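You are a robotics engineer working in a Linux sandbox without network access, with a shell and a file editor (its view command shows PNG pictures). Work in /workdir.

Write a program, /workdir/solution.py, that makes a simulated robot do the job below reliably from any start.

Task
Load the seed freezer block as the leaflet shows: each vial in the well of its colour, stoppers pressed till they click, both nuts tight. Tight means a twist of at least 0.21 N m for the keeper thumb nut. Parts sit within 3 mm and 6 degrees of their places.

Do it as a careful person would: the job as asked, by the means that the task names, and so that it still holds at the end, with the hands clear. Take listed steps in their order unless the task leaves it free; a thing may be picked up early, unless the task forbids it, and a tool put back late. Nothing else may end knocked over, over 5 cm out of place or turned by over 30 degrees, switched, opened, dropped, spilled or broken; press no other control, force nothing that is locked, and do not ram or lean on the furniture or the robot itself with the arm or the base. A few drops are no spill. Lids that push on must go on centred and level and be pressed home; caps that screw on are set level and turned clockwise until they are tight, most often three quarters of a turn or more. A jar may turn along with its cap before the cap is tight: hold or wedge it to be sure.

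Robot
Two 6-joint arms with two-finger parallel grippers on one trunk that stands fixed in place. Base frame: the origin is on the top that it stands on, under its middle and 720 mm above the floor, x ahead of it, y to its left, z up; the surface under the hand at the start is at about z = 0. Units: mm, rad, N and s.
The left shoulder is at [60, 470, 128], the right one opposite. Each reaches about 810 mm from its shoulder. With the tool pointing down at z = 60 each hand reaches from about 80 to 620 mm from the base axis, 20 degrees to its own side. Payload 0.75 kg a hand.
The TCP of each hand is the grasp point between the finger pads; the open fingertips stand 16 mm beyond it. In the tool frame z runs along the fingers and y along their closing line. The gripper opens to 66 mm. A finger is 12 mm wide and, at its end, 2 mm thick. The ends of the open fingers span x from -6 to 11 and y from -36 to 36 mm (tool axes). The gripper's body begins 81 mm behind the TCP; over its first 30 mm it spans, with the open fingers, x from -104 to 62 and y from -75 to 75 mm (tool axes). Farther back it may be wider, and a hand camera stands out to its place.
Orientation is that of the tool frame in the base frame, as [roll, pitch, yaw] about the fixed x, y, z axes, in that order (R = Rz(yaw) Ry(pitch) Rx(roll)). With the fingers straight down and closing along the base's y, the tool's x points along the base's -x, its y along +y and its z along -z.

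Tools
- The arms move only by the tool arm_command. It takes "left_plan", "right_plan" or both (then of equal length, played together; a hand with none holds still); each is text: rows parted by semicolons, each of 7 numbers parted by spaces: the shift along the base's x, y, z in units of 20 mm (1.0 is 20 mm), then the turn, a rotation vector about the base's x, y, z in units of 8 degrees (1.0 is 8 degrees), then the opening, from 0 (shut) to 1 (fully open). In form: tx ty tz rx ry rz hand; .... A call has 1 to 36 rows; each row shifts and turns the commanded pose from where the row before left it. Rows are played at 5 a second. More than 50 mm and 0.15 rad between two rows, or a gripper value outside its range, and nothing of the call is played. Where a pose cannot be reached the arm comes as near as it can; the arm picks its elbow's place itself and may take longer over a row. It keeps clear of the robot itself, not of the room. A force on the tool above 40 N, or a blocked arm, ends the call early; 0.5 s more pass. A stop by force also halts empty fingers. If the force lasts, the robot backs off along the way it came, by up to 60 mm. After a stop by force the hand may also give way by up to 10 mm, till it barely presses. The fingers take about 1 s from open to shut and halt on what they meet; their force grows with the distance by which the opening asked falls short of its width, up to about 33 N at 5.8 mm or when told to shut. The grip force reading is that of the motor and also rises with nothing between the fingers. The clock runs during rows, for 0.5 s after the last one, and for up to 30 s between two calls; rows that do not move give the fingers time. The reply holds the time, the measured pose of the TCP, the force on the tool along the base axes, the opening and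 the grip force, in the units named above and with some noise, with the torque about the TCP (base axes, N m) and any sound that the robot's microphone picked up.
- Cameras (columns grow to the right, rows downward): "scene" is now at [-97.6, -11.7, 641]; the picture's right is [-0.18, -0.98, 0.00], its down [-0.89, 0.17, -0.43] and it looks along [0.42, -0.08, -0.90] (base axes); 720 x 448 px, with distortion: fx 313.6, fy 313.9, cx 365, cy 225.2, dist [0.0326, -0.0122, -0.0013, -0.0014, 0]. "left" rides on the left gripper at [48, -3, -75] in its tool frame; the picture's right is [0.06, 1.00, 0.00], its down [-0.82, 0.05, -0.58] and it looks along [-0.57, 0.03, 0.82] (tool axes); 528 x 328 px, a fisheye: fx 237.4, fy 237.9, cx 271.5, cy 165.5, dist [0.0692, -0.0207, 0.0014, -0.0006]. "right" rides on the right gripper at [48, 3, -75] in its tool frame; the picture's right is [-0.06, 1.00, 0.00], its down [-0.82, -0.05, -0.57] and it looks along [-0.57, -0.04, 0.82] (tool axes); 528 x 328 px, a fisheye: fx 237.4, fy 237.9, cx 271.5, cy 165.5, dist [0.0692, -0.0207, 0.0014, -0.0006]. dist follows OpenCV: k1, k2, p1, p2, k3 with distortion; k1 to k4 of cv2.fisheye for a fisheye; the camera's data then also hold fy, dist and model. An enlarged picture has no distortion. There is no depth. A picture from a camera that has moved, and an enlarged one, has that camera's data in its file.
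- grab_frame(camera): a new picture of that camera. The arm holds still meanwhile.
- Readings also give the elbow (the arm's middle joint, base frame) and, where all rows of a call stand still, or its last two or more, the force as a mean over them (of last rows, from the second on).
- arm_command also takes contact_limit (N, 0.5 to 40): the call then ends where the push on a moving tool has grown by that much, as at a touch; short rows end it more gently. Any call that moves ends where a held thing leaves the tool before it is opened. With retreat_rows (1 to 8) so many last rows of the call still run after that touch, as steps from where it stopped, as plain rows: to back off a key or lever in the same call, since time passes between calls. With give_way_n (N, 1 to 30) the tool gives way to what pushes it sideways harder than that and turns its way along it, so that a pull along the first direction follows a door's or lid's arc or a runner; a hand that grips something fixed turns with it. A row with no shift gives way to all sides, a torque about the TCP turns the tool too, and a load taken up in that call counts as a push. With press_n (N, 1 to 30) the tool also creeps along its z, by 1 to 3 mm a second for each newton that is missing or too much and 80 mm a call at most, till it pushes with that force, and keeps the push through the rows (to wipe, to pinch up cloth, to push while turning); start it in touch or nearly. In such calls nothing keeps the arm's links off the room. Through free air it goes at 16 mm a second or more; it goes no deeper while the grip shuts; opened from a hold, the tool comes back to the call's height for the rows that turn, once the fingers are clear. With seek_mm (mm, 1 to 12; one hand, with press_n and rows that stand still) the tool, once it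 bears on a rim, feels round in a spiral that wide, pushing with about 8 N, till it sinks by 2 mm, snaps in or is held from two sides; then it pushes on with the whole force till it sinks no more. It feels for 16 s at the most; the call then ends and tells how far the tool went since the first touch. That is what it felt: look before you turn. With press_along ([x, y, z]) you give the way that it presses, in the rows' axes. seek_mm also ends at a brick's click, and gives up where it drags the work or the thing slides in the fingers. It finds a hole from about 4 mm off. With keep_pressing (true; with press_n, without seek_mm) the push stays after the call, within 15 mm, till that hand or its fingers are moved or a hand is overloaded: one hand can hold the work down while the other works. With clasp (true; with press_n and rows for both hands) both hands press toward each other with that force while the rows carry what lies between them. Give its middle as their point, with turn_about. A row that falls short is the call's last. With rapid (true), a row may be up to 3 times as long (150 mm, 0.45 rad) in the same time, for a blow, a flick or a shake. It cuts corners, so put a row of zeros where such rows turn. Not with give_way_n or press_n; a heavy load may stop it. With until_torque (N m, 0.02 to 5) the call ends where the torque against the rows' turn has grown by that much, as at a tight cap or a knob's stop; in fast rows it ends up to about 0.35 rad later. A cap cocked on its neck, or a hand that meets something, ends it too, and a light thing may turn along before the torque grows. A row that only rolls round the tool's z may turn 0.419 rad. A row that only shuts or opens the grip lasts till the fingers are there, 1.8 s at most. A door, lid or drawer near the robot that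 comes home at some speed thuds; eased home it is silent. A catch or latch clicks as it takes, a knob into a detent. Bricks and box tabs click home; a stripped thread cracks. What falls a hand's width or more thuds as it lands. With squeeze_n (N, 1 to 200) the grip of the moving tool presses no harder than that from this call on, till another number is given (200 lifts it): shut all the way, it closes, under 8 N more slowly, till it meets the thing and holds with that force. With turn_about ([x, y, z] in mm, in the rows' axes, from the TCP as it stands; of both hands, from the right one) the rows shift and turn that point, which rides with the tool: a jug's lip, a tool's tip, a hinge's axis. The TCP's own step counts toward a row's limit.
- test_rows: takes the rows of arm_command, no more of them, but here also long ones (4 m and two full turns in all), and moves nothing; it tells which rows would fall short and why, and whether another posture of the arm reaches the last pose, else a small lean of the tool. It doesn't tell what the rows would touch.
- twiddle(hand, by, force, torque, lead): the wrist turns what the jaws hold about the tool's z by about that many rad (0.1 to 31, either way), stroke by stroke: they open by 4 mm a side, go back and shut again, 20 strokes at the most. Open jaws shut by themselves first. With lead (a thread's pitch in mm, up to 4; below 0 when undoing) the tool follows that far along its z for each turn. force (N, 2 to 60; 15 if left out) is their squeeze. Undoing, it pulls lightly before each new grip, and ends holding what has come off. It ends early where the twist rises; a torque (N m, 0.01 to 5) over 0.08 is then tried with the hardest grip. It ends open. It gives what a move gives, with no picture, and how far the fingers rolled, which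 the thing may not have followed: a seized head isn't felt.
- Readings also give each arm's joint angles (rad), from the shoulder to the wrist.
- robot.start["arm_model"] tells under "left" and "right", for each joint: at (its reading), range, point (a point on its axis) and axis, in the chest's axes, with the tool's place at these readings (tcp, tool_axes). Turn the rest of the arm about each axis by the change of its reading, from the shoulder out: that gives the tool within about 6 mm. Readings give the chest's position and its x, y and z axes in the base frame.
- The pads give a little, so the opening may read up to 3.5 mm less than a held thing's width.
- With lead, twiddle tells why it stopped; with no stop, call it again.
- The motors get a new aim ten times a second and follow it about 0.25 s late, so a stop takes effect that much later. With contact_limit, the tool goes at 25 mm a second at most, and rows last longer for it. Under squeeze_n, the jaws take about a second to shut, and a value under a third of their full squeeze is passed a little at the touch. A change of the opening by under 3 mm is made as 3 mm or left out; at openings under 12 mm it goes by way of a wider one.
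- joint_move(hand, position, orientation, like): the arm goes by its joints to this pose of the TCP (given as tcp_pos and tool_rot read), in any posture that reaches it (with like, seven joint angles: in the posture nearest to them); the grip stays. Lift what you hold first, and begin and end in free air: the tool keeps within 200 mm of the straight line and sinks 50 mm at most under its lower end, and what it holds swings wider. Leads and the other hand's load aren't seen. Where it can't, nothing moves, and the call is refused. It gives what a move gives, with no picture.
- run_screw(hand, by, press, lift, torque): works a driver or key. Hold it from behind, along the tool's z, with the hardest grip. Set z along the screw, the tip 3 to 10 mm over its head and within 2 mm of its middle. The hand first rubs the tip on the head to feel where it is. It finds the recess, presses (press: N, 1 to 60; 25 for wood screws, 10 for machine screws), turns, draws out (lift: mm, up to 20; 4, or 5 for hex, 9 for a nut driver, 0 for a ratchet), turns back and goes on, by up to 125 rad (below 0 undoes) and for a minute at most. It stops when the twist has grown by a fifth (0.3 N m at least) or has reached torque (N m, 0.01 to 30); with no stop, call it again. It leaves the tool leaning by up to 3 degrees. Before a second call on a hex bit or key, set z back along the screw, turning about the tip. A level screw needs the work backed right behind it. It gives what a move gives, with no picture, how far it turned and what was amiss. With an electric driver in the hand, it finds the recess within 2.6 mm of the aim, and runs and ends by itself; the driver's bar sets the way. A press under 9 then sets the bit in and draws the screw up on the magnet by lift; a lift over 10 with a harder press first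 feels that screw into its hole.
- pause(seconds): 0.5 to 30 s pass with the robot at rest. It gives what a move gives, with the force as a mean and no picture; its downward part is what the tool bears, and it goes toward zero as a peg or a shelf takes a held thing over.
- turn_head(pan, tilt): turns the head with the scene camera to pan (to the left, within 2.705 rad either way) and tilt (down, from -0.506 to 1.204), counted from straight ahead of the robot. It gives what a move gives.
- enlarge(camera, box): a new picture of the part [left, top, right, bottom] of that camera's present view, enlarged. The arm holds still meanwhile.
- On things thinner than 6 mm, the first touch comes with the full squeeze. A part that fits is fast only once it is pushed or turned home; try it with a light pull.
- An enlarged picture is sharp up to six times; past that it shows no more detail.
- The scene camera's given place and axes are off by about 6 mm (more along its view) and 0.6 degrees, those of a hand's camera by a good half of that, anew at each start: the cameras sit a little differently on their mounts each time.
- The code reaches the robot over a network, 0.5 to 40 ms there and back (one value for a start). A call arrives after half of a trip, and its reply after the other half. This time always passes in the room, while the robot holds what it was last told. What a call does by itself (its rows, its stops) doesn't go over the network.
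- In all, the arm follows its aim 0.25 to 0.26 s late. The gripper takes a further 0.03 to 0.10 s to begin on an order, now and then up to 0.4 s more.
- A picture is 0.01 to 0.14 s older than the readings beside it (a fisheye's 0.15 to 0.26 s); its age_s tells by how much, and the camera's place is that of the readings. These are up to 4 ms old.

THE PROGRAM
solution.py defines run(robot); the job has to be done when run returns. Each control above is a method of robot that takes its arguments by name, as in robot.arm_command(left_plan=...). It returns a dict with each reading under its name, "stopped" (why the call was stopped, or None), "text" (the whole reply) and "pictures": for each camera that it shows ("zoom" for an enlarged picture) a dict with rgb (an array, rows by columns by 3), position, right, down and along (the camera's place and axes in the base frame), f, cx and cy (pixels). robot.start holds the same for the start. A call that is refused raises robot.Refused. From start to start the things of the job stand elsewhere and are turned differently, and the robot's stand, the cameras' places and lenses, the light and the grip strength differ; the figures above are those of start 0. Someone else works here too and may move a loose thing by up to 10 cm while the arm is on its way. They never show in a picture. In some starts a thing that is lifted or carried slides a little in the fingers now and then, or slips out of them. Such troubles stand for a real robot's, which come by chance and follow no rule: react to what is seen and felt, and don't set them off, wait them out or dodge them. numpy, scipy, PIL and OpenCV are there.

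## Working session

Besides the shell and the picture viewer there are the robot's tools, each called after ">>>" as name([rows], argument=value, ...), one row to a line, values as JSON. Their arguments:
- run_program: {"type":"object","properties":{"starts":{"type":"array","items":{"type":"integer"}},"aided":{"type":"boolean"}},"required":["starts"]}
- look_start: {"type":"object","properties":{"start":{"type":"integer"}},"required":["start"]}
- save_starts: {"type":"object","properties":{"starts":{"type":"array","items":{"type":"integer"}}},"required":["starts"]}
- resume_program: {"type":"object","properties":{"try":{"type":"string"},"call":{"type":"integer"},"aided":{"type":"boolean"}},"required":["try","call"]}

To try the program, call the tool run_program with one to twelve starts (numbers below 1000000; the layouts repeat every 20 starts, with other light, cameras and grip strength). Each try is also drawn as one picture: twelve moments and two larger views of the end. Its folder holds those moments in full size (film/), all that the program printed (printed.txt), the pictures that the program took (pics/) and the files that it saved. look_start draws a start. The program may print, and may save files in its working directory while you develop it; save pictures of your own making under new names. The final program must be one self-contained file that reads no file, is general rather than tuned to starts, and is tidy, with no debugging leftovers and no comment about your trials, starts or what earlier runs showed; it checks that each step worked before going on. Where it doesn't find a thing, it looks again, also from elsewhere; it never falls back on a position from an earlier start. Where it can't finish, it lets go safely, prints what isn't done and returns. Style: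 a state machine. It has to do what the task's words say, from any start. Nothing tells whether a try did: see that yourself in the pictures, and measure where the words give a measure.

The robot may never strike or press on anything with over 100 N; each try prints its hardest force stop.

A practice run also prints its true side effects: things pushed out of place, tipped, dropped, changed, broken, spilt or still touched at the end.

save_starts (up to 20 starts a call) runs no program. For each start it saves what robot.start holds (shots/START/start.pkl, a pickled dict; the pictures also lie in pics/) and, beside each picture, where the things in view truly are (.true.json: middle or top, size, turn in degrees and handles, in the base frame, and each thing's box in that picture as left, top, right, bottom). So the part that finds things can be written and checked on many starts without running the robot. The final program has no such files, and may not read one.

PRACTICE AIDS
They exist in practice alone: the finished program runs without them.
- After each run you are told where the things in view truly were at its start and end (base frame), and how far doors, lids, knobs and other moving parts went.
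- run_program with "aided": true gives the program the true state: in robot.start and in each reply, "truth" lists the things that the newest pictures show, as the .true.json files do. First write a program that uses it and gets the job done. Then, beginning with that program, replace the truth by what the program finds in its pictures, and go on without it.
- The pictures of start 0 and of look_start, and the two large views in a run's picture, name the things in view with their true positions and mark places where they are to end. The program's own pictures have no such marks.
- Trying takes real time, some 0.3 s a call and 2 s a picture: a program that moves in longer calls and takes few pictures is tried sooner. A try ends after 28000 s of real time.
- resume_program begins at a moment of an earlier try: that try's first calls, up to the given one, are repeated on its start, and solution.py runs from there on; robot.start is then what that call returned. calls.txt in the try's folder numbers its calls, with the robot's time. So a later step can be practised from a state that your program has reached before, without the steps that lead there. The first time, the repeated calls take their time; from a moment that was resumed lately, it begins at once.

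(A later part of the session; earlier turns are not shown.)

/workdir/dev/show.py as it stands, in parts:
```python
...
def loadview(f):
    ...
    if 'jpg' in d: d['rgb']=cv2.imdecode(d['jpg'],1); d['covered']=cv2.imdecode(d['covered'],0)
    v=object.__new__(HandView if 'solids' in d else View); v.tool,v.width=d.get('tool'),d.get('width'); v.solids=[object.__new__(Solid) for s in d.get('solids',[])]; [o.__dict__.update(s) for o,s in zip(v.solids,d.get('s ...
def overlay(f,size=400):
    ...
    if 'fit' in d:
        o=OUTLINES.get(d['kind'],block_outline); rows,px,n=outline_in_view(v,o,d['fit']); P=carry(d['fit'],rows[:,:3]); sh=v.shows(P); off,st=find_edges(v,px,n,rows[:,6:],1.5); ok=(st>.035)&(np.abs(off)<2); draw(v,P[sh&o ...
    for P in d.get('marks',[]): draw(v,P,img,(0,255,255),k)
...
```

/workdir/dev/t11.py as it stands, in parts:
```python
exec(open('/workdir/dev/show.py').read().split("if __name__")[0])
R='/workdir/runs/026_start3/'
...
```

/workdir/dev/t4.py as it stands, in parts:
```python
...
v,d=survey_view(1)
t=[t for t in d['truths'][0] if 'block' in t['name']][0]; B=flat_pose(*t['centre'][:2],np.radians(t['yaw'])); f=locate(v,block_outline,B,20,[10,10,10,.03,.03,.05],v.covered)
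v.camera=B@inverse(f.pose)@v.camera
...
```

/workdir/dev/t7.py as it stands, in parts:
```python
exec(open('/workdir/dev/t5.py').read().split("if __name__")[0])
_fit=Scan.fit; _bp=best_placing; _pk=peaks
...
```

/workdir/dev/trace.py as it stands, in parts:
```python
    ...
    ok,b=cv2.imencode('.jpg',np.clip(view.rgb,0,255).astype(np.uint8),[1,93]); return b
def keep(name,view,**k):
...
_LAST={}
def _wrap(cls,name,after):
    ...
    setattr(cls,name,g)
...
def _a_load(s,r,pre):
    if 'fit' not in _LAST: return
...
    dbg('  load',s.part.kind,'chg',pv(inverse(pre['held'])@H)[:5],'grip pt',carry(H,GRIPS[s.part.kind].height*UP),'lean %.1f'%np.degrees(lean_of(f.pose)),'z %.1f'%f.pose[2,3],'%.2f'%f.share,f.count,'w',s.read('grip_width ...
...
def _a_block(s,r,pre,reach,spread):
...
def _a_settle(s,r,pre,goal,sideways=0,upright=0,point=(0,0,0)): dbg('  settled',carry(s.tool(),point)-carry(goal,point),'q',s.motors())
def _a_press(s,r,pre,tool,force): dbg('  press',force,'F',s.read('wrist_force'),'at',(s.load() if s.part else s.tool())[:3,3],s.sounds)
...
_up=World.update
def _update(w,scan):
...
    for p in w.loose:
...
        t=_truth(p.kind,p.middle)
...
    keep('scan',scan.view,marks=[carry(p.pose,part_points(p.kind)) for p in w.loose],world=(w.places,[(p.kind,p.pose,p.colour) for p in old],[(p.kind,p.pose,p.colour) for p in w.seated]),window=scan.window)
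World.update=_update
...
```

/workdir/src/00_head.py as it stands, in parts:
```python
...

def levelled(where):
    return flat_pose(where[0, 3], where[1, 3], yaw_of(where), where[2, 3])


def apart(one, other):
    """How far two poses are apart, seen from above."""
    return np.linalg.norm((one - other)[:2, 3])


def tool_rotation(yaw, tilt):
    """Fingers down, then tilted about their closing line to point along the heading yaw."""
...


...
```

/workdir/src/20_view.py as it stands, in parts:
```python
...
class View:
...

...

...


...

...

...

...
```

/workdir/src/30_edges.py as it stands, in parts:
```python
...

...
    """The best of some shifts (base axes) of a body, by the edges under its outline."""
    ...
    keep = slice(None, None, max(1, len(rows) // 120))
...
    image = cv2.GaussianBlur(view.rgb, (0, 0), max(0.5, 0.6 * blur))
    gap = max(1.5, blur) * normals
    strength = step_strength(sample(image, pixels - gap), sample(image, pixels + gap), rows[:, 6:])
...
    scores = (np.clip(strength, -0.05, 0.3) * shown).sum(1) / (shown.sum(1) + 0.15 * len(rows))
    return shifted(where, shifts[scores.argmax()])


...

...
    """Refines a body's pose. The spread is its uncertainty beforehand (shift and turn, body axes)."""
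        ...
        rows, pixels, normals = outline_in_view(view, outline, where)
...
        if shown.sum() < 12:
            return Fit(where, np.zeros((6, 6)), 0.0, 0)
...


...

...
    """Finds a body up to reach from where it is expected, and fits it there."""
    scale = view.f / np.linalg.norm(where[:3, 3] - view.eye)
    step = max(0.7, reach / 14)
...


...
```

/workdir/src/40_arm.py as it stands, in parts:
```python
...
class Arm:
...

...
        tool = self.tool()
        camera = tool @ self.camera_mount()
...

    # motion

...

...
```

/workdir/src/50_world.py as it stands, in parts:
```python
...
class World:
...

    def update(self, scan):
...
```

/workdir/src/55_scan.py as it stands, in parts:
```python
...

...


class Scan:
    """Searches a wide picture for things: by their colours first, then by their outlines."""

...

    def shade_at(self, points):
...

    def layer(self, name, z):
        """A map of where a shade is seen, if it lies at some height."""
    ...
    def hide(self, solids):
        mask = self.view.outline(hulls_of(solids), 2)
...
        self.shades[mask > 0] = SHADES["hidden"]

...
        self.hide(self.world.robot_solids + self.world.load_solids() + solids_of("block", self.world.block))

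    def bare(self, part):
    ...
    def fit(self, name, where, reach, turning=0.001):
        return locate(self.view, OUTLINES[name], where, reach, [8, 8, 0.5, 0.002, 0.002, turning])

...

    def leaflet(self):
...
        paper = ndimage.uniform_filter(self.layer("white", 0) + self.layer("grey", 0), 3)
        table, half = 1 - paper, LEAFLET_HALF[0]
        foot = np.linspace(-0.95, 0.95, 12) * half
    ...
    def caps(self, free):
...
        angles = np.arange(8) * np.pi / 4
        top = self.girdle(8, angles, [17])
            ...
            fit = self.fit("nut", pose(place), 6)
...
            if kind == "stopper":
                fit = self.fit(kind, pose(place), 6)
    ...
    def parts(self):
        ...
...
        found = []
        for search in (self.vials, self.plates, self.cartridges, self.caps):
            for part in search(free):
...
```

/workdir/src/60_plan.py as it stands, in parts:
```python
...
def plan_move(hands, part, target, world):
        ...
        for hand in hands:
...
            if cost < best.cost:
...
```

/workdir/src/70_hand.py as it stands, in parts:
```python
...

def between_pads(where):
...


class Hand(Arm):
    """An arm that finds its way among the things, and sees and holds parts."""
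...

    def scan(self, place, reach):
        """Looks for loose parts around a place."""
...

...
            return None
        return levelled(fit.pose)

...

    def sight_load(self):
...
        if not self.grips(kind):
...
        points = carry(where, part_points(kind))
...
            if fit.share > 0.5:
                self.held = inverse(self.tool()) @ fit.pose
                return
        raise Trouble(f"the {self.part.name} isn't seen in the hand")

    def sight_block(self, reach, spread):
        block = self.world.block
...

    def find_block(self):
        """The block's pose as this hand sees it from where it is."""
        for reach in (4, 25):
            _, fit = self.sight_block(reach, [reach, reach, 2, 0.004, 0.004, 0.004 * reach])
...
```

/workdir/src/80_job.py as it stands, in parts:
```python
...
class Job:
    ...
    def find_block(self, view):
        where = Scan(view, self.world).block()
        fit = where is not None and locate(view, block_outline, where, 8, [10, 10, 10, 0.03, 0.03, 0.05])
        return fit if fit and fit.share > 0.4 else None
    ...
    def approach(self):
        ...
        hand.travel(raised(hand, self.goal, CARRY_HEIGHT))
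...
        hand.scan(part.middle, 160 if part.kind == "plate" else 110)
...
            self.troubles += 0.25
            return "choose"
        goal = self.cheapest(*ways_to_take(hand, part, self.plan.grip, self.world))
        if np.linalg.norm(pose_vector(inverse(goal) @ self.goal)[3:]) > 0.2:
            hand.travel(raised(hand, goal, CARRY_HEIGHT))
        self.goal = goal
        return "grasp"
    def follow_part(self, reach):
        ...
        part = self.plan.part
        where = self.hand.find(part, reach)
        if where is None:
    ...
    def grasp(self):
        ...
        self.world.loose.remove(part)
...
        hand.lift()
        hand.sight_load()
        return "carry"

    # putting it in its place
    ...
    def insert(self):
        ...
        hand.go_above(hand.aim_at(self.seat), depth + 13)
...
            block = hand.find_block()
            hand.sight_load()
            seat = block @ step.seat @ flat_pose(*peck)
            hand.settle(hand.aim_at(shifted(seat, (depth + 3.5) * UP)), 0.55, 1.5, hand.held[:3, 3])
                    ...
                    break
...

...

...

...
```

View /workdir/tmp/a.png

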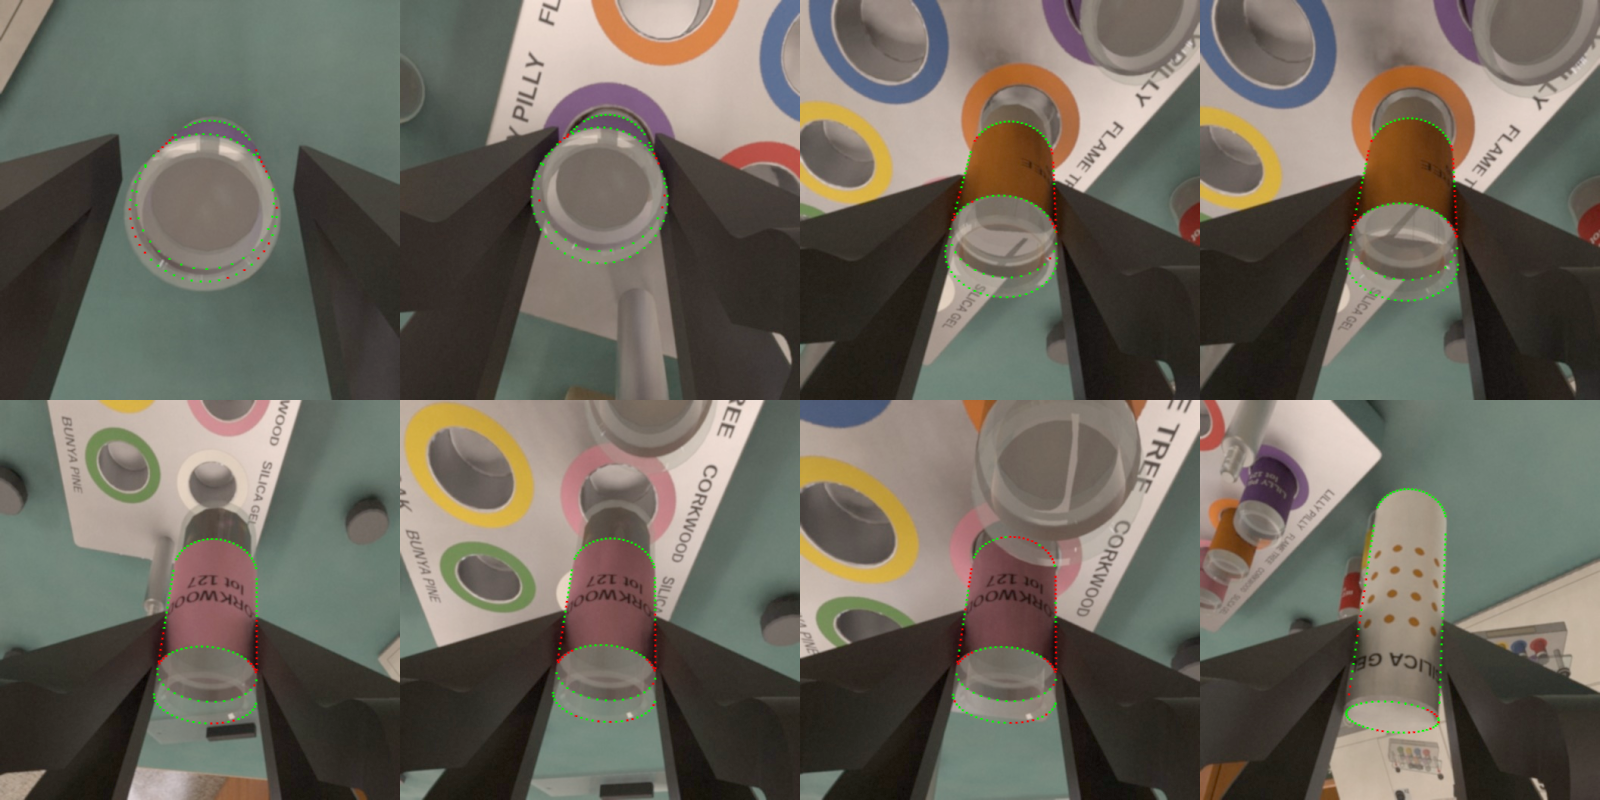

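```bash
cd /workdir && cat > dev/sub.py <<'E'
def sub(f,a,b,n=1):
    f='/workdir/'+f; s=open(f).read(); assert s.count(a)>=1,(f,a); open(f,'w').write(s.replace(a,b) if n==0 else s.replace(a,b,n))
def between(f,a,b,new):
    f='/workdir/'+f; s=open(f).read(); i=s.index(a); j=s.index(b,i+1) if b else len(s); open(f,'w').write(s[:i]+new+s[j:])
E
python3 - <<'E'
exec(open('/workdir/dev/sub.py').read())
between('src/20_view.py','    def shows(self, pixels, covered):',None,'''    def look_up(self, image, points, outside):
        """The values of an image of the picture's size at some points."""
        pixels = self.pixels(points)
        column, row = np.moveaxis(np.clip(pixels.round(), 0, self.size - 1).astype(np.int32), -1, 0)
        return np.where(self.inside(pixels), image[row, column], outside)

    def shows(self, points):
        return self.look_up(self.covered, points, 1) == 0


class HandView(View):
    """A view from between the fingers, past some solids."""

    RAY = np.cumsum(np.linspace(2.5, 8, 26))[:, None, None]

    def __init__(self, picture, camera, tool, width, solids):
        super().__init__(picture, camera)
        self.tool, self.width, self.solids = tool, width, [solid for solid in solids if not solid.clear]
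        self.covered = self.outline([carry(tool, hull) for hull in finger_hulls(width)], 3)

    def shows(self, points):
        between = np.abs(carry(inverse(self.tool), points)[:, 1]) < self.width / 2 + 2.5
        free = distance_to(self.solids, points + self.RAY * unit(self.eye - points), 2).min(0) > 1
        return free & np.where(between, self.inside(self.pixels(points)), super().shows(points))


''')
f='src/30_edges.py'
sub(f,'def search_outline(view, outline, where, shifts, covered, blur):','def search_outline(view, outline, where, shifts, blur):')
sub(f,'''    rows, normals = rows[keep], normals[keep]
    pixels = view.pixels(carry(where, rows[:, :3]) + shifts[:, None])
''','''    rows, normals, points = rows[keep], normals[keep], carry(where, rows[keep, :3])
    pixels = view.pixels(points + shifts[:, None])
''')
sub(f,'    shown = view.shows(pixels, covered)\n    scores','    shown = view.shows(points) & view.inside(pixels)\n    scores')
sub(f,'def fit_outline(view, outline, where, spread, covered, reach, faintest=0.035):','def fit_outline(view, outline, where, spread, reach, faintest=0.035):')
sub(f,'        shown = view.shows(pixels, covered)\n','        shown = view.shows(carry(where, rows[:, :3]))\n')
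between(f,'def locate(',None,'''def locate(view, outline, where, reach, spread, axes=np.eye(3)[:2]):
    """Finds a body up to reach from where it is expected, and fits it there."""
    scale = view.f / np.linalg.norm(where[:3, 3] - view.eye)
    step = max(0.7, reach / 14)
    where = search_outline(view, outline, where, shift_grid(reach, step, axes), 0.8 * step * scale)
    return fit_outline(view, outline, where, spread, max(3.0, 1.6 * step * scale))


def best_fit(view, outline, guesses, reach, spread, axes=np.eye(3)[:2]):
    """As locate, from several guesses, of which the first is the likeliest, and with a last refinement."""
    fits = [locate(view, outline, guess, reach, spread, axes) for guess in guesses]
    best = np.argmax([fit.count * (1.0 if number else 1.08) for number, fit in enumerate(fits)])
    return fit_outline(view, outline, fits[best].pose, spread, 4)


''')
f='src/40_arm.py'
between(f,'    def look(self, points):','    # motion','''    def look(self, points, solids=()):
        """An enlarged picture of some points, which the solids may hide."""
        tool = self.tool()
        camera = tool @ self.camera_mount()
        picture = self.robot.enlarge(camera=self.side, box=box_around(self.lens, carry(inverse(camera), points)))
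        return HandView(picture["pictures"]["zoom"], camera, tool, self.read("grip_width"), solids)

''')
f='src/55_scan.py'
sub(f,'''        self.covered = view.covered
''','')
sub(f,'''        if "block" in world.places:
            self.hide(world.robot_solids + world.load_solids() + solids_of("block", world.block))
''','')
between(f,'    def shade_at(','    def layer(','''    def shade_at(self, points):
        return self.view.look_up(self.shades, points, SHADES["hidden"])

''')
sub(f,'''        self.covered = self.covered | mask
        self.shades[mask > 0] = SHADES["hidden"]
''','''        self.view.covered |= mask
        self.shades[mask > 0] = SHADES["hidden"]

    def hide_block(self):
        self.hide(self.world.robot_solids + self.world.load_solids() + solids_of("block", self.world.block))
''')
sub(f,', turning], self.covered)',', turning])')
sub(f,'''    def leaflet(self):
''','''    def leaflet(self):
        self.hide_block()
''')
sub(f,'''        found = []
        for search''','''        self.hide_block()
        found = []
        for search''')
sub(f,'''            hole, face = (self.view.colours(carry(fit.pose, circle_points(r, 15, 8))).mean(-1) for r in (1.2, 7))
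            kind = "nut" if np.median(hole) < 0.62 * np.median(face) else "stopper"
''','''            kind = kind_of_cap(self.view, fit.pose @ pose(HEIGHTS["nut"] * UP))
''')
sub(f,'''        """Stoppers and nuts; a nut has a dark hole."""
''','''        """Stoppers and nuts."""
''')
sub(f,'''class Scan:''','''def kind_of_cap(view, top):
    """Tells a nut from a stopper by the dark hole in its top."""
    hole, face = (view.colours(carry(top, circle_points(radius, 0, 8))).mean(-1) for radius in (1.2, 7))
    return "nut" if np.median(hole) < 0.62 * np.median(face) else "stopper"


class Scan:''')
f='src/50_world.py'
between(f,'    def update(self, scan):',None,'''    def update(self, scan):
        """Takes in what a picture shows. A known part stays unless its place is plainly empty."""
        known = [part for part in self.loose if not scan.bare(part)]
        self.loose = list(known)
        for new in scan.parts():
            old = next((part for part in known if apart(part.pose, new.pose) < 20), None)
            stock = sum(step.name == new.name for step in STEPS)
            if old and old.name == new.name:
                old.pose = new.pose
            elif not old and sum(part.name == new.name for part in known + self.seated) < stock:
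                self.loose.append(new)


''')
f='src/70_hand.py'
between(f,'def levelled(','class Hand(','''def between_pads(where):
    """The pose (tool axes) that flat pads give to a part near it; the part's y is their closing line."""
    across, up = np.array([0.0, 1.0, 0.0]), unit(where[:3, 2] * [1, 0, 1])
    return pose(where[:3, 3] * [1, 0, 1], np.column_stack([np.cross(across, up), across, up]))


''')
sub('src/00_head.py','''def tool_rotation(''','''def levelled(where):
    return flat_pose(where[0, 3], where[1, 3], yaw_of(where), where[2, 3])


def apart(one, other):
    """How far two poses are apart, seen from above."""
    return np.linalg.norm((one - other)[:2, 3])


def tool_rotation(''')
between(f,'    def hidden(','    def scan(','')
between(f,'    def find(self',None,'''    def find(self, part, reach, rises=(0,)):
        """Where exactly a part stands that is expected at its pose, or so much higher; None if it isn't there."""
        points = carry(part.pose, part_points(part.kind))
        view = self.look(np.vstack([points + shift for shift in box_hull((reach + 6, reach + 6), -3, 6 + max(rises))]),
                         self.world.solids(without=[part]))
        spread = [reach, reach, 1.5, 0.005, 0.005, 0.04 if part.kind == "plate" else 0.001]
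        fit = best_fit(view, OUTLINES[part.name], [shifted(part.pose, rise * UP) for rise in rises], reach, spread)
        if fit.share < 0.55 or fit.count < 30:
            return None
        return levelled(fit.pose)

    def hold(self, part):
        self.part, self.held = part, between_pads(inverse(self.tool()) @ part.pose)

    def sight_load(self):
        """Measures how the part lies between the fingers, in which it may have slid and turned."""
        kind, where = self.part.kind, self.tool() @ between_pads(self.held)
        if not self.grips(kind):
            raise Trouble(f"the {self.part.name} has slipped out of the fingers")
        points = carry(where, part_points(kind))
        view = self.look(np.vstack([points + shift for shift in box_hull((12, 12), -12, 12)]), self.world.solids())
        pivot, plane = pose(GRIPS[kind].height * UP), self.tool()[:3, [0, 2]].T
        spread = [3, 0.8, 3, 0.015, 0.05, 0.015 if kind == "plate" else 0.001]
        for reach, turns in ((5, (0, -0.06, 0.06)), (12, (0, -0.1, 0.1, -0.2, 0.2, -0.3, 0.3))):
            guesses = where @ pivot @ pose(rotation=about(1, turns)) @ inverse(pivot)
            fit = best_fit(view, OUTLINES[self.part.name], guesses, reach, spread, plane)
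            if fit.share > 0.5:
                self.held = inverse(self.tool()) @ fit.pose
                return
        raise Trouble(f"the {self.part.name} isn't seen in the hand")

    def sight_block(self, reach, spread):
        block = self.world.block
        solids = self.world.solids() + (solids_of(self.part.kind, self.load()) if self.part else [])
        view = self.look(carry(block, box_hull(BLOCK_HALF + reach, BLOCK_TOP, BLOCK_TOP + 20)), solids)
        return view, best_fit(view, block_outline, [block], reach, spread)

    def find_block(self):
        """The block's pose as this hand sees it from where it is."""
        for reach in (4, 25):
            _, fit = self.sight_block(reach, [reach, reach, 2, 0.004, 0.004, 0.004 * reach])
            if fit.share > 0.55 and fit.count > 40:
                self.world.places["block"] = flat_pose(*fit.pose[:2, 3], yaw_of(fit.pose))
                return fit.pose
        raise Trouble("the block isn't where it was")
''')
f='src/80_job.py'
sub(f,', 0.05], view.covered)',', 0.05])')
sub(f,'self.hand.find(part.kind, part.pose, reach, self.world.solids(without=[part, "rack"]))','self.hand.find(part, reach)')
sub(f,'        hand.part, hand.held = part, inverse(hand.tool()) @ part.pose\n','        hand.hold(part)\n')
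sub(f,'''        hand.scan(part.middle, 160 if part.kind == "plate" else 110)
        seen = self.world.nearest(part.name, part.middle)
        if not seen or apart(seen[0].pose, part.pose) > 10:
            self.troubles += 0.25
            return "choose"
        self.plan.part = seen[0]
        goal = self.cheapest(*ways_to_take(hand, seen[0], self.plan.grip, self.world))
''','''        expected = part.pose
        hand.scan(part.middle, 160 if part.kind == "plate" else 110)
        if part not in self.world.loose or apart(part.pose, expected) > 10:
            self.troubles += 0.25
            return "choose"
        goal = self.cheapest(*ways_to_take(hand, part, self.plan.grip, self.world))
''')
sub(f,'''            if number < 2:
                block = hand.find_block()
                hand.sight_load()
''','''            block = hand.find_block()
            hand.sight_load()
''')
sub(f,'for number, peck in enumerate(PECKS * (1 if step.kind in ("nut", "plate") else 1.8)):','for peck in PECKS * (1 if step.kind in ("nut", "plate") else 1.8):')
sub(f,'''            hand.sight_load()
            if self.gone_in(block):
                self.bear''','''            if self.gone_in(block):
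                self.bear''')
sub(f,'''        where = hand.find("nut", nut, 6, [])
        if where is None:
            raise Trouble("the nut isn't on its stud")
        self.goal = shifted(self.goal, (where - nut)[:3, 3])
''','''        part.pose = hand.find(Part("nut", nut), 6)
        if part.pose is None:
            raise Trouble("the nut isn't on its stud")
        self.goal = shifted(self.goal, (part.pose - nut)[:3, 3])
''')
sub(f,'        hand.part, hand.held = part, inverse(hand.tool()) @ where\n','        hand.hold(part)\n')
sub(f,'''hand.find(step.kind, self.world.block @ home, 5, self.world.load_solids() * (step.kind not in ("stopper", "nut", "plate")))''','hand.find(Part(step.kind, self.world.block @ home, step.colour), 5)')
between(f,'    def recover(self):','    def give_up','''    def recover(self):
        hand = self.hand if self.plan else None
        if hand and hand.part and hand.grips(hand.part.kind) and not self.turned:
            return "carry"
        if hand:
            hand.let_go(self.step.kind)
        return "survey"

''')
sub(f,'''        self.steps.pop(0)
        self.troubles = 0
''','''        self.steps.pop(0)
        self.troubles = self.turned = 0
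''')
sub('src/60_plan.py','cost = (tilt / 0.35) ** 2','cost = (tilt / (0.35 if tilt > 0 else 0.27)) ** 2')
# tracing
f='dev/trace.py'
between(f,'_fo=fit_outline','def _a_settle','''_bf=best_fit
def best_fit(view,outline,guesses,*a,**k):
    f=_bf(view,outline,guesses,*a,**k); _LAST['fit']=(view,f,guesses[0]); return f
def _a_find(s,r,pre,part,reach,rises=0):
    v,f,where=_LAST['fit']; t=_truth(part.kind,f.pose[:3,3])
    dbg('  find',part.name,'off',pv(inverse(where)@f.pose)[[0,1,2,5]],'at',f.pose[:3,3],'%.2f'%f.share,f.count,'' if t is None else 'truth %s %s'%(t[0],t[2]),'NONE' if r is None else '')
    keep('find',v,where=where,fit=f.pose,kind=part.name)
def _a_load(s,r,pre):
    if 'fit' not in _LAST: return
    v,f,where=_LAST['fit']; H=inverse(s.tool())@f.pose
    dbg('  load',s.part.kind,'chg',pv(inverse(pre['held'])@H)[:5],'grip pt',carry(H,GRIPS[s.part.kind].height*UP),'lean %.1f'%np.degrees(lean_of(f.pose)),'z %.1f'%f.pose[2,3],'%.2f'%f.share,f.count,'w',s.read('grip_width'))
    keep('load',v,where=where,fit=f.pose,kind=s.part.name)
def _a_block(s,r,pre,reach,spread):
    v,f,where=_LAST['fit']; dbg('  block',s.side,reach,pv(inverse(s.world.block)@f.pose),'%.2f'%f.share,f.count)
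    keep('block',v,where=where,fit=f.pose,kind='block')
''')
between(f,'def keep(','_LAST={}','''def keep(name,view,**k):
    if hasattr(view,'tool'): k.update(tool=view.tool,width=view.width,solids=[dict(s.__dict__) for s in view.solids])
    _pickle.dump(dict(f=view.f,centre=view.centre,camera=view.camera,jpg=_small(view),covered=cv2.imencode('.png',view.covered)[1],**k),open('v_%04d_%s.pkl'%(_SPY[0].n,name),'wb'))
''')
between(f,'def _update(','    keep(\'scan\'','''def _update(w,scan):
    old=list(w.loose); was={id(p):p.pose for p in old}; _up(w,scan); out=[]
    for p in w.loose:
        if id(p) in was and apart(was[id(p)],p.pose)<4: continue
        t=_truth(p.kind,p.middle)
        out.append('%s%s%s%s'%(p.name,p.middle[:2].round(),' d%.0f'%apart(was[id(p)],p.pose) if id(p) in was else ' NEW','' if t is None else ' e%.0f'%np.linalg.norm(t[0][:2]-p.middle[:2])))
    gone=['%s%s'%(o.name,o.middle[:2].round()) for o in old if o not in w.loose]
    dbg('  scan',len(old),'->',len(w.loose),'; '.join(out) if old else {k:sum(p.kind==k for p in w.loose) for k in HEIGHTS},'GONE' if gone else '',*gone)
''')
sub('dev/show.py',"v=object.__new__(View);","v=object.__new__(HandView if 'solids' in d else View); v.tool,v.width=d.get('tool'),d.get('width'); v.solids=[object.__new__(Solid) for s in d.get('solids',[])]; [o.__dict__.update(s) for o,s in zip(v.solids,d.get('solids',[]))];")
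sub('dev/show.py',"draw(v,carry(d['fit'],rows[:,:3]),img,(255,0,0),k)","P=carry(d['fit'],rows[:,:3]); sh=v.shows(P); off,st=find_edges(v,px,n,rows[:,6:],1.5); ok=(st>.035)&(np.abs(off)<2); draw(v,P[sh&ok],img,(0,255,0),k); draw(v,P[sh&~ok],img,(255,0,0),k)")
sub('dev/t5.py',',.05],v.covered)',',.05])')
E
./build.sh dev/trace.py && python3 dev/t5.py 2>&1 | cut -c1-200
```

```text
0 3.3s blk 1.00 [(array([361., 186.]), np.float64(89.7)), (array([633., -44.]), np.float64(3.8))] [1, 7, 1, 7, 2] err 2.5 miss []
1 3.6s blk 0.95 [(array([261., 284.]), np.float64(89.8)), (array([519.,  56.]), np.float64(-2.9))] [1, 7, 1, 7, 2] err 2.9 miss []
2 3.0s blk 0.99 [(array([359., 336.]), np.float64(90.1)), (array([622.,   5.]), np.float64(-0.5))] [1, 7, 1, 7, 2] err 1.3 miss []
3 3.3s blk 1.00 [(array([309., 233.]), np.float64(90.3)), (array([584., -36.]), np.float64(-3.1))] [1, 7, 1, 7, 2] err 2.3 miss []
4 3.2s blk 0.98 [(array([360., 286.]), np.float64(89.9)), (array([613.,  59.]), np.float64(0.3))] [1, 7, 1, 8, 2] err 1.7 miss []
5 3.0s blk 1.00 [(array([363., 237.]), np.float64(89.6)), (array([626., -24.]), np.float64(3.1))] [1, 7, 1, 7, 2] err 3.3 miss []
6 3.2s blk 1.00 [(array([359., 236.]), np.float64(90.2)), (array([607.,  30.]), np.float64(5.6))] [1, 7, 1, 7, 2] err 3.8 miss []
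7 3.0s blk 1.00 [(array([359., 253.]), np.float64(90.5)), (array([618., -36.]), np.float64(5.7))] [1, 7, 1, 7, 2] err 1.8 miss []
8 3.2s blk 1.00 [(array([360., 237.]), np.float64(90.0)), (array([635., -82.]), np.float64(-0.7))] [1, 7, 1, 7, 2] err 1.4 miss []
9 3.2s blk 1.00 [(array([361., 386.]), np.float64(90.0)), (array([635., 204.]), np.float64(1.3))] [1, 7, 1, 7, 2] err 1.4 miss []
30 3.3s blk 1.00 [(array([260., 186.]), np.float64(89.8)), (array([530., -76.]), np.float64(0.4))] [1, 7, 1, 7, 2] err 1.9 miss []
31 3.4s blk 1.00 [(array([436., 224.]), np.float64(100.1)), (array([594., -16.]), np.float64(1.8))] [1, 7, 1, 7, 2] err 0.8 miss []
32 3.3s blk 1.00 [(array([360., 236.]), np.float64(90.1)), (array([610.,  37.]), np.float64(-1.5))] [1, 7, 1, 7, 2] err 1.3 miss []
33 3.4s blk 1.00 [(array([311., 283.]), np.float64(90.0)), (array([573.,  87.]), np.float64(4.0))] [1, 7, 1, 7, 2] err 1.6 miss []
34 3.3s blk 0.99 [(array([309., 283.]), np.float64(90.1)), (array([587.,  90.]), np.float64(0.4))] [1, 7, 1, 7, 2] err 2.2 miss []
35 3.7s blk 0.98 [(array([308., 284.]), np.float64(90.2)), (array([589.,  26.]), np.float64(-0.8))] [1, 7, 1, 7, 2] err 3.6 miss []
36 3.6s blk 0.92 [(array([311., 236.]), np.float64(89.7)), (array([554.,  88.]), np.float64(4.5))] [1, 7, 1, 7, 2] err 3.7 miss []
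37 3.2s blk 1.00 [(array([311., 336.]), np.float64(89.8)), (array([590.,  28.]), np.float64(-1.2))] [1, 7, 1, 7, 2] err 2.1 miss []
38 3.2s blk 1.00 [(array([258., 293.]), np.float64(90.4)), (array([537., -22.]), np.float64(-0.9))] [1, 7, 1, 7, 2] err 4.1 miss []
39 3.2s blk 1.00 [(array([310., 383.]), np.float64(90.0)), (array([595., 107.]), np.float64(-1.0))] [1, 7, 1, 7, 2] err 0.9 miss []
```

>>> run_program(starts=[0,1,3,5,6,7], aided=true)

```text
start 0: the program ran to its end; ended at 778 s after 646 calls; force stops 3, the hardest at 44 N; side effects: none; picture: runs/027_start0/film.png
truly, at the start (base frame, mm): seed freezer block middle [317.0, -83.0, 50.0], turned 109.0 degrees; seed vial middle [486.0, -145.0, 31.0], turned -50.0 degrees; seed vial middle [318.0, 388.0, 31.0], turned -95.0 degrees; seed vial middle [548.0, 189.0, 31.0], turned -68.0 degrees; seed vial middle [198.0, 148.0, 31.0], turned -114.0 degrees; seed vial middle [420.0, 309.0, 31.0], turned 73.0 degrees; seed vial middle [459.0, -5.0, 31.0], turned -104.0 degrees; seed vial middle [137.0, 196.0, 31.0], turned 137.0 degrees; silica gel cartridge middle [472.0, 137.0, 36.0], turned 101.0 degrees; keeper plate middle [573.0, -390.0, 12.0], turned -150.0 degrees; stopper middle [207.0, -434.0, 10.0], turned 174.0 degrees; stopper middle [540.0, -147.0, 10.0], turned -80.0 degrees; stopper middle [251.0, -261.0, 10.0], turned 67.0 degrees; stopper middle [260.0, -351.0, 10.0], turned -11.0 degrees; stopper middle [389.0, -361.0, 10.0], turned -118.0 degrees; stopper middle [382.0, -272.0, 10.0], turned 165.0 degrees
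truly, at the end (base frame, mm): seed freezer block middle [317.0, -83.0, 50.0], turned 109.0 degrees; seed vial middle [362.0, -140.0, 41.0], turned -40.0 degrees; seed vial middle [347.0, -97.0, 41.0], turned -16.0 degrees; seed vial middle [332.0, -54.0, 41.0], turned -109.0 degrees; seed vial middle [317.0, -9.0, 41.0], turned -50.0 degrees; seed vial middle [317.0, -156.0, 41.0], turned 175.0 degrees; seed vial middle [302.0, -113.0, 41.0], turned 112.0 degrees; seed vial middle [287.0, -69.0, 41.0], turned 158.0 degrees; silica gel cartridge middle [272.0, -25.0, 46.0], turned 66.0 degrees; keeper plate middle [573.0, -390.0, 12.0], turned -150.0 degrees; stopper middle [207.0, -434.0, 10.0], turned 174.0 degrees; stopper middle [287.0, -70.0, 79.0], turned -39.0 degrees; stopper middle [317.0, -156.0, 74.0], turned 72.0 degrees; stopper middle [347.0, -97.0, 74.0], turned 8.0 degrees; stopper middle [362.0, -140.0, 74.0], turned -84.0 degrees; stopper middle [302.0, -113.0, 74.0], turned 177.0 degrees
While fitting the cartridge: the block isn't where it was
While fitting the orange vial's stopper: the stopper isn't where it was
no click
While fitting the yellow vial's stopper: the fingers have missed the stopper
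While fitting the yellow vial's stopper: the fingers have missed the stopper
While fitting the yellow vial's stopper: the fingers have missed the stopper
While fitting the yellow vial's stopper: the fingers have missed the stopper
While fitting the yellow vial's stopper: the fingers have missed the stopper
While fitting the yellow vial's stopper: the fingers have missed the stopper
While fitting the yellow vial's stopper: the fingers have missed the stopper
While fitting the yellow vial's stopper: the fingers have missed the stopper
Not done: the yellow vial's stopper, the green vial's stopper, the keeper plate, the first nut, the second nut

start 1: the program ran to its end; ended at 532 s after 440 calls; force stops 0; side effects: none; picture: runs/027_start1/film.png
truly, at the start (base frame, mm): seed freezer block middle [292.0, 41.0, 50.0], turned -79.0 degrees; seed vial middle [66.0, 309.0, 31.0], turned 163.0 degrees; seed vial middle [466.0, 238.0, 31.0], turned 131.0 degrees; seed vial middle [383.0, 329.0, 31.0], turned 84.0 degrees; seed vial middle [433.0, 141.0, 31.0], turned -2.0 degrees; seed vial middle [143.0, 160.0, 31.0], turned -109.0 degrees; seed vial middle [445.0, 187.0, 31.0], turned 68.0 degrees; seed vial middle [264.0, 487.0, 31.0], turned 171.0 degrees; silica gel cartridge middle [429.0, 66.0, 36.0], turned -144.0 degrees; keeper plate middle [431.0, -99.0, 12.0], turned 89.0 degrees; stopper middle [118.0, 72.0, 10.0], turned -9.0 degrees; stopper middle [289.0, -370.0, 10.0], turned 23.0 degrees; stopper middle [23.0, -311.0, 10.0], turned -18.0 degrees; stopper middle [289.0, -204.0, 10.0], turned -128.0 degrees; stopper middle [292.0, -307.0, 10.0], turned -174.0 degrees; stopper middle [129.0, -205.0, 10.0], turned 106.0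 degrees
truly, at the end (base frame, mm): seed freezer block middle [292.0, 41.0, 50.0], turned -79.0 degrees; seed vial middle [254.0, 104.0, 41.0], turned 114.0 degrees; seed vial middle [263.0, 59.0, 41.0], turned 104.0 degrees; seed vial middle [273.0, 14.0, 41.0], turned 42.0 degrees; seed vial middle [281.0, -32.0, 41.0], turned 32.0 degrees; seed vial middle [301.0, 114.0, 41.0], turned -89.0 degrees; seed vial middle [311.0, 68.0, 41.0], turned 49.0 degrees; seed vial middle [319.0, 23.0, 41.0], turned 106.0 degrees; silica gel cartridge middle [329.0, -22.0, 46.0], turned -140.0 degrees; keeper plate middle [431.0, -99.0, 12.0], turned 89.0 degrees; stopper middle [301.0, 114.0, 74.0], turned 18.0 degrees; stopper middle [289.0, -370.0, 10.0], turned 23.0 degrees; stopper middle [23.0, -311.0, 10.0], turned -18.0 degrees; stopper middle [289.0, -204.0, 10.0], turned -128.0 degrees; stopper middle [292.0, -307.0, 10.0], turned -174.0 degrees; stopper middle [129.0, -205.0, 10.0], turned 106.0 degrees
While fitting the purple vial: the right hand's camera hasn't seen the block well enough
While fitting the pink vial's stopper: the stopper isn't where it was
While fitting the pink vial's stopper: the stopper isn't where it was
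While fitting the pink vial's stopper: the stopper isn't where it was
While fitting the pink vial's stopper: the stopper isn't where it was
While fitting the pink vial's stopper: the stopper isn't where it was
While fitting the pink vial's stopper: the stopper isn't where it was
While fitting the pink vial's stopper: the stopper isn't where it was
Not done: the pink vial's stopper, the red vial's stopper, the blue vial's stopper, the yellow vial's stopper, the green vial's stopper, the keeper plate, the first nut, the second nut

start 3: the program ran to its end; ended at 110 s after 91 calls; force stops 0; side effects: freezer vial purple is still touched; picture: runs/027_start3/film.png
truly, at the start (base frame, mm): seed freezer block middle [352.0, -22.0, 50.0], turned -90.0 degrees; seed vial middle [467.0, 6.0, 31.0], turned -61.0 degrees; seed vial middle [215.0, 108.0, 31.0], turned 15.0 degrees; seed vial middle [452.0, 54.0, 31.0], turned 159.0 degrees; seed vial middle [480.0, 313.0, 31.0], turned -131.0 degrees; seed vial middle [533.0, 92.0, 31.0], turned -122.0 degrees; seed vial middle [342.0, 412.0, 31.0], turned -45.0 degrees; seed vial middle [463.0, 103.0, 31.0], turned -162.0 degrees; silica gel cartridge middle [401.0, 142.0, 36.0], turned -140.0 degrees; keeper plate middle [453.0, -438.0, 12.0], turned -153.0 degrees; stopper middle [97.0, -317.0, 10.0], turned 45.0 degrees; stopper middle [154.0, -210.0, 10.0], turned 169.0 degrees; stopper middle [476.0, -104.0, 10.0], turned -88.0 degrees; stopper middle [325.0, -311.0, 10.0], turned -85.0 degrees; stopper middle [203.0, -328.0, 10.0], turned -179.0 degrees; stopper middle [250.0, -131.0, 10.0], turned -111.0 degrees
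truly, at the end (base frame, mm): seed freezer block middle [352.0, -22.0, 50.0], turned -90.0 degrees; seed vial middle [467.0, 6.0, 31.0], turned -61.0 degrees; seed vial middle [215.0, 108.0, 31.0], turned 15.0 degrees; seed vial middle [452.0, 54.0, 31.0], turned 159.0 degrees; seed vial middle [480.0, 313.0, 31.0], turned -131.0 degrees; seed vial middle [371.0, 53.0, 161.0], turned -160.0 degrees; seed vial middle [342.0, 412.0, 31.0], turned -45.0 degrees; seed vial middle [463.0, 103.0, 31.0], turned -162.0 degrees; silica gel cartridge middle [401.0, 142.0, 36.0], turned -140.0 degrees; keeper plate middle [453.0, -438.0, 12.0], turned -153.0 degrees; stopper middle [97.0, -317.0, 10.0], turned 45.0 degrees; stopper middle [154.0, -210.0, 10.0], turned 169.0 degrees; stopper middle [476.0, -104.0, 10.0], turned -88.0 degrees; stopper middle [325.0, -311.0, 10.0], turned -85.0 degrees; stopper middle [203.0, -328.0, 10.0], turned -179.0 degrees; stopper middle [250.0, -131.0, 10.0], turned -111.0 degrees
While fitting the purple vial: the left hand's camera hasn't seen the block well enough
While fitting the purple vial: the purple vial isn't where it was
While fitting the purple vial: the purple vial isn't seen in the hand
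While fitting the purple vial: the purple vial isn't seen in the hand
While fitting the purple vial: the purple vial isn't seen in the hand
While fitting the purple vial: the purple vial isn't seen in the hand
While fitting the purple vial: the purple vial isn't seen in the hand
While fitting the purple vial: the purple vial isn't seen in the hand
Not done: the purple vial, the orange vial, the pink vial, the cartridge, the red vial, the blue vial, the yellow vial, the green vial, the purple vial's stopper, the orange vial's stopper, the pink vial's stopper, the red vial's stopper, the blue vial's stopper, the yellow vial's stopper, the green vial's stopper, the keeper plate, the first nut, the second nut

start 5: the program ran to its end; ended at 701 s after 557 calls; force stops 0; side effects: freezer nut is still touched; freezer nut does not stay where it was left; picture: runs/027_start5/film.png
truly, at the start (base frame, mm): seed freezer block middle [381.0, -54.0, 50.0], turned -92.0 degrees; seed vial middle [515.0, 339.0, 31.0], turned 88.0 degrees; seed vial middle [448.0, 225.0, 31.0], turned -46.0 degrees; seed vial middle [281.0, -65.0, 31.0], turned 121.0 degrees; seed vial middle [247.0, 19.0, 31.0], turned -123.0 degrees; seed vial middle [564.0, 128.0, 31.0], turned -171.0 degrees; seed vial middle [568.0, -10.0, 31.0], turned -26.0 degrees; seed vial middle [167.0, 261.0, 31.0], turned 55.0 degrees; silica gel cartridge middle [518.0, 39.0, 36.0], turned -23.0 degrees; keeper plate middle [500.0, -442.0, 12.0], turned -109.0 degrees; stopper middle [225.0, -33.0, 10.0], turned -38.0 degrees; stopper middle [326.0, -224.0, 10.0], turned -69.0 degrees; stopper middle [79.0, -125.0, 10.0], turned 68.0 degrees; stopper middle [502.0, -8.0, 10.0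], turned 98.0 degrees; stopper middle [245.0, -203.0, 10.0], turned 103.0 degrees; stopper middle [340.0, -271.0, 10.0], turned 172.0 degrees
truly, at the end (base frame, mm): seed freezer block middle [381.0, -54.0, 50.0], turned -91.0 degrees; seed vial middle [358.0, 15.0, 41.0], turned 107.0 degrees; seed vial middle [358.0, -31.0, 41.0], turned -78.0 degrees; seed vial middle [356.0, -76.0, 41.0], turned 103.0 degrees; seed vial middle [355.0, -123.0, 41.0], turned -50.0 degrees; seed vial middle [407.0, 14.0, 41.0], turned 164.0 degrees; seed vial middle [405.0, -32.0, 41.0], turned -20.0 degrees; seed vial middle [404.0, -78.0, 41.0], turned 25.0 degrees; silica gel cartridge middle [402.0, -124.0, 47.0], turned 79.0 degrees; keeper plate middle [381.0, -55.0, 96.0], turned -92.0 degrees; stopper middle [405.0, -32.0, 74.0], turned -55.0 degrees; stopper middle [404.0, -78.0, 74.0], turned -64.0 degrees; stopper middle [356.0, -76.0, 74.0], turned 28.0 degrees; stopper middle [355.0, -123.0, 74.0], turned 52.0 degrees; stopper middle [358.0, 15.0, 74.0], turned 107.0 degrees; stopper middle [358.0, -31.0, 74.0], turned -168.0 degrees
While fitting the first nut: the block isn't where it was
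While fitting the first nut: the block isn't where it was
While fitting the first nut: the block isn't where it was
While fitting the first nut: the block isn't where it was
While fitting the first nut: the block isn't where it was
While fitting the first nut: the block isn't where it was
While fitting the first nut: the block isn't where it was
While fitting the first nut: the block isn't where it was
Not done: the first nut, the second nut

start 6: the program ran to its end; ended at 91 s after 79 calls; force stops 0; side effects: freezer vial purple is still touched; picture: runs/027_start6/film.png
truly, at the start (base frame, mm): seed freezer block middle [383.0, -37.0, 50.0], turned -90.0 degrees; seed vial middle [262.0, 387.0, 31.0], turned 149.0 degrees; seed vial middle [212.0, 256.0, 31.0], turned 156.0 degrees; seed vial middle [475.0, 199.0, 31.0], turned -130.0 degrees; seed vial middle [285.0, -70.0, 31.0], turned -47.0 degrees; seed vial middle [486.0, 44.0, 31.0], turned -146.0 degrees; seed vial middle [551.0, -66.0, 31.0], turned -95.0 degrees; seed vial middle [509.0, 309.0, 31.0], turned -15.0 degrees; silica gel cartridge middle [546.0, 29.0, 36.0], turned 23.0 degrees; keeper plate middle [433.0, -448.0, 12.0], turned 113.0 degrees; stopper middle [201.0, 81.0, 10.0], turned 136.0 degrees; stopper middle [514.0, -249.0, 10.0], turned -73.0 degrees; stopper middle [370.0, -262.0, 10.0], turned -52.0 degrees; stopper middle [548.0, -157.0, 10.0], turned -67.0 degrees; stopper middle [551.0, -18.0, 10.0], turned 96.0 degrees; stopper middle [497.0, -17.0, 10.0], turned 146.0 degrees
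truly, at the end (base frame, mm): seed freezer block middle [383.0, -37.0, 50.0], turned -90.0 degrees; seed vial middle [262.0, 387.0, 31.0], turned 149.0 degrees; seed vial middle [212.0, 256.0, 31.0], turned 156.0 degrees; seed vial middle [475.0, 199.0, 31.0], turned -130.0 degrees; seed vial middle [285.0, -70.0, 31.0], turned -47.0 degrees; seed vial middle [408.0, 32.0, 156.0], turned -130.0 degrees; seed vial middle [551.0, -66.0, 31.0], turned -95.0 degrees; seed vial middle [509.0, 309.0, 31.0], turned -15.0 degrees; silica gel cartridge middle [546.0, 29.0, 36.0], turned 23.0 degrees; keeper plate middle [433.0, -448.0, 12.0], turned 113.0 degrees; stopper middle [201.0, 81.0, 10.0], turned 136.0 degrees; stopper middle [514.0, -249.0, 10.0], turned -73.0 degrees; stopper middle [370.0, -262.0, 10.0], turned -52.0 degrees; stopper middle [548.0, -157.0, 10.0], turned -67.0 degrees; stopper middle [551.0, -18.0, 10.0], turned 96.0 degrees; stopper middle [497.0, -17.0, 10.0], turned 146.0 degrees
While fitting the purple vial: the left hand's camera hasn't seen the block well enough
While fitting the purple vial: the purple vial isn't seen in the hand
While fitting the purple vial: the purple vial isn't seen in the hand
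While fitting the purple vial: the purple vial isn't seen in the hand
While fitting the purple vial: the purple vial isn't seen in the hand
While fitting the purple vial: the purple vial isn't seen in the hand
While fitting the purple vial: the purple vial isn't seen in the hand
While fitting the purple vial: the purple vial isn't seen in the hand
Not done: the purple vial, the orange vial, the pink vial, the cartridge, the red vial, the blue vial, the yellow vial, the green vial, the purple vial's stopper, the orange vial's stopper, the pink vial's stopper, the red vial's stopper, the blue vial's stopper, the yellow vial's stopper, the green vial's stopper, the keeper plate, the first nut, the second nut

start 7: the program ran to its end; ended at 793 s after 658 calls; force stops 0; side effects: freezer keeper is still touched; picture: runs/027_start7/film.png
truly, at the start (base frame, mm): seed freezer block middle [430.0, -28.0, 50.0], turned -62.0 degrees; seed vial middle [180.0, 300.0, 31.0], turned -165.0 degrees; seed vial middle [451.0, 238.0, 31.0], turned 106.0 degrees; seed vial middle [272.0, 374.0, 31.0], turned 139.0 degrees; seed vial middle [270.0, 151.0, 31.0], turned -84.0 degrees; seed vial middle [154.0, 57.0, 31.0], turned -11.0 degrees; seed vial middle [258.0, 36.0, 31.0], turned 130.0 degrees; seed vial middle [274.0, -70.0, 31.0], turned 15.0 degrees; silica gel cartridge middle [178.0, 239.0, 36.0], turned -30.0 degrees; keeper plate middle [584.0, -383.0, 12.0], turned 31.0 degrees; stopper middle [161.0, -155.0, 10.0], turned 98.0 degrees; stopper middle [255.0, -241.0, 10.0], turned 68.0 degrees; stopper middle [279.0, -121.0, 10.0], turned 59.0 degrees; stopper middle [211.0, -109.0, 10.0], turned 92.0 degrees; stopper middle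 [234.0, -290.0, 10.0], turned 7.0 degrees; stopper middle [355.0, -310.0, 10.0], turned 141.0 degrees
truly, at the end (base frame, mm): seed freezer block middle [430.0, -28.0, 50.0], turned -62.0 degrees; seed vial middle [376.0, 23.0, 41.0], turned 133.0 degrees; seed vial middle [398.0, -19.0, 41.0], turned 111.0 degrees; seed vial middle [419.0, -59.0, 41.0], turned -29.0 degrees; seed vial middle [440.0, -100.0, 41.0], turned -103.0 degrees; seed vial middle [419.0, 44.0, 41.0], turned 17.0 degrees; seed vial middle [440.0, 3.0, 41.0], turned 126.0 degrees; seed vial middle [462.0, -37.0, 41.0], turned 17.0 degrees; silica gel cartridge middle [483.0, -78.0, 47.0], turned -40.0 degrees; keeper plate middle [436.0, -32.0, 124.0], turned 118.0 degrees; stopper middle [376.0, 23.0, 74.0], turned 87.0 degrees; stopper middle [440.0, -100.0, 74.0], turned 64.0 degrees; stopper middle [440.0, 3.0, 74.0], turned 49.0 degrees; stopper middle [419.0, 44.0, 74.0], turned 120.0 degrees; stopper middle [398.0, -19.0, 74.0], turned 19.0 degrees; stopper middle [462.0, -37.0, 74.0], turned 145.0 degrees
While fitting the purple vial: the right hand's camera hasn't seen the block well enough
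While fitting the keeper plate: the block isn't where it was
While fitting the keeper plate: the block isn't where it was
While fitting the keeper plate: the block isn't where it was
While fitting the keeper plate: the block isn't where it was
While fitting the keeper plate: the block isn't where it was
While fitting the keeper plate: the block isn't where it was
While fitting the keeper plate: the block isn't where it was
While fitting the keeper plate: the block isn't where it was
Not done: the keeper plate, the first nut, the second nut
```

```bash
cd /workdir && for s in 3 6; do grep -n "block" runs/027_start$s/dbg.txt | head -9 | cut -c1-120; done; R=runs/027_start3; python3 dev/show.py 400 4 $(ls $R/v_*_block.pkl | head -8)
```

```text
4:[15]   block left 40 [10.65 11.86 -3.44  1.71 -0.24 -0.3 ] 0.00 0
5:[17]   block left 40 [10.19 11.6  -3.55  1.46 -0.12 -0.28] 0.00 0
6:[19]   block left 40 [12.55  7.9  -3.13  1.43  0.19 -0.15] 0.00 0
7:[21]   block left 40 [ 8.67  4.67 -5.28  2.09 -0.21 -0.38] 0.00 0
8:[23]   block left 40 [ 9.22  1.41 -2.59  1.7  -0.44 -1.01] 0.00 0
9:[25]   block left 40 [ 1.82  9.68 -3.61  1.69 -0.48 -0.05] 0.00 0
10:[27]   block left 40 [ 1.8   6.76 -7.92  2.16 -0.41 -0.06] 0.00 0
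11:[29]   block left 40 [ 1.52  7.62 -7.63  2.2  -0.1  -0.09] 0.00 0
12:[31] TROUBLE the left hand's camera hasn't seen the block well enough
4:[15]   block left 40 [-23.69   3.23  -3.27  -1.     1.06   4.27] 0.00 0
5:[17]   block left 40 [-13.68  -5.54  -4.75  -1.46   0.29   3.61] 0.00 0
6:[19]   block left 40 [-14.15  -6.14  -4.38  -1.56   0.44   3.63] 0.00 0
7:[21]   block left 40 [-14.44  -5.66  -4.64  -1.56   0.63   3.66] 0.00 0
8:[24]   block left 40 [-13.86   4.99  -4.51  -2.19  -0.31   3.91] 0.00 0
9:[26]   block left 40 [-14.02   6.43  -4.6   -2.07  -0.44   3.95] 0.00 0
10:[28]   block left 40 [-10.1   -5.63  -1.92  -2.34   0.79   3.72] 1.00 120
11:[30]   block left 40 [-10.28  -5.54  -1.54  -2.35   0.64   3.77] 1.00 157
12:[32] TROUBLE the left hand's camera hasn't seen the block well enough
```

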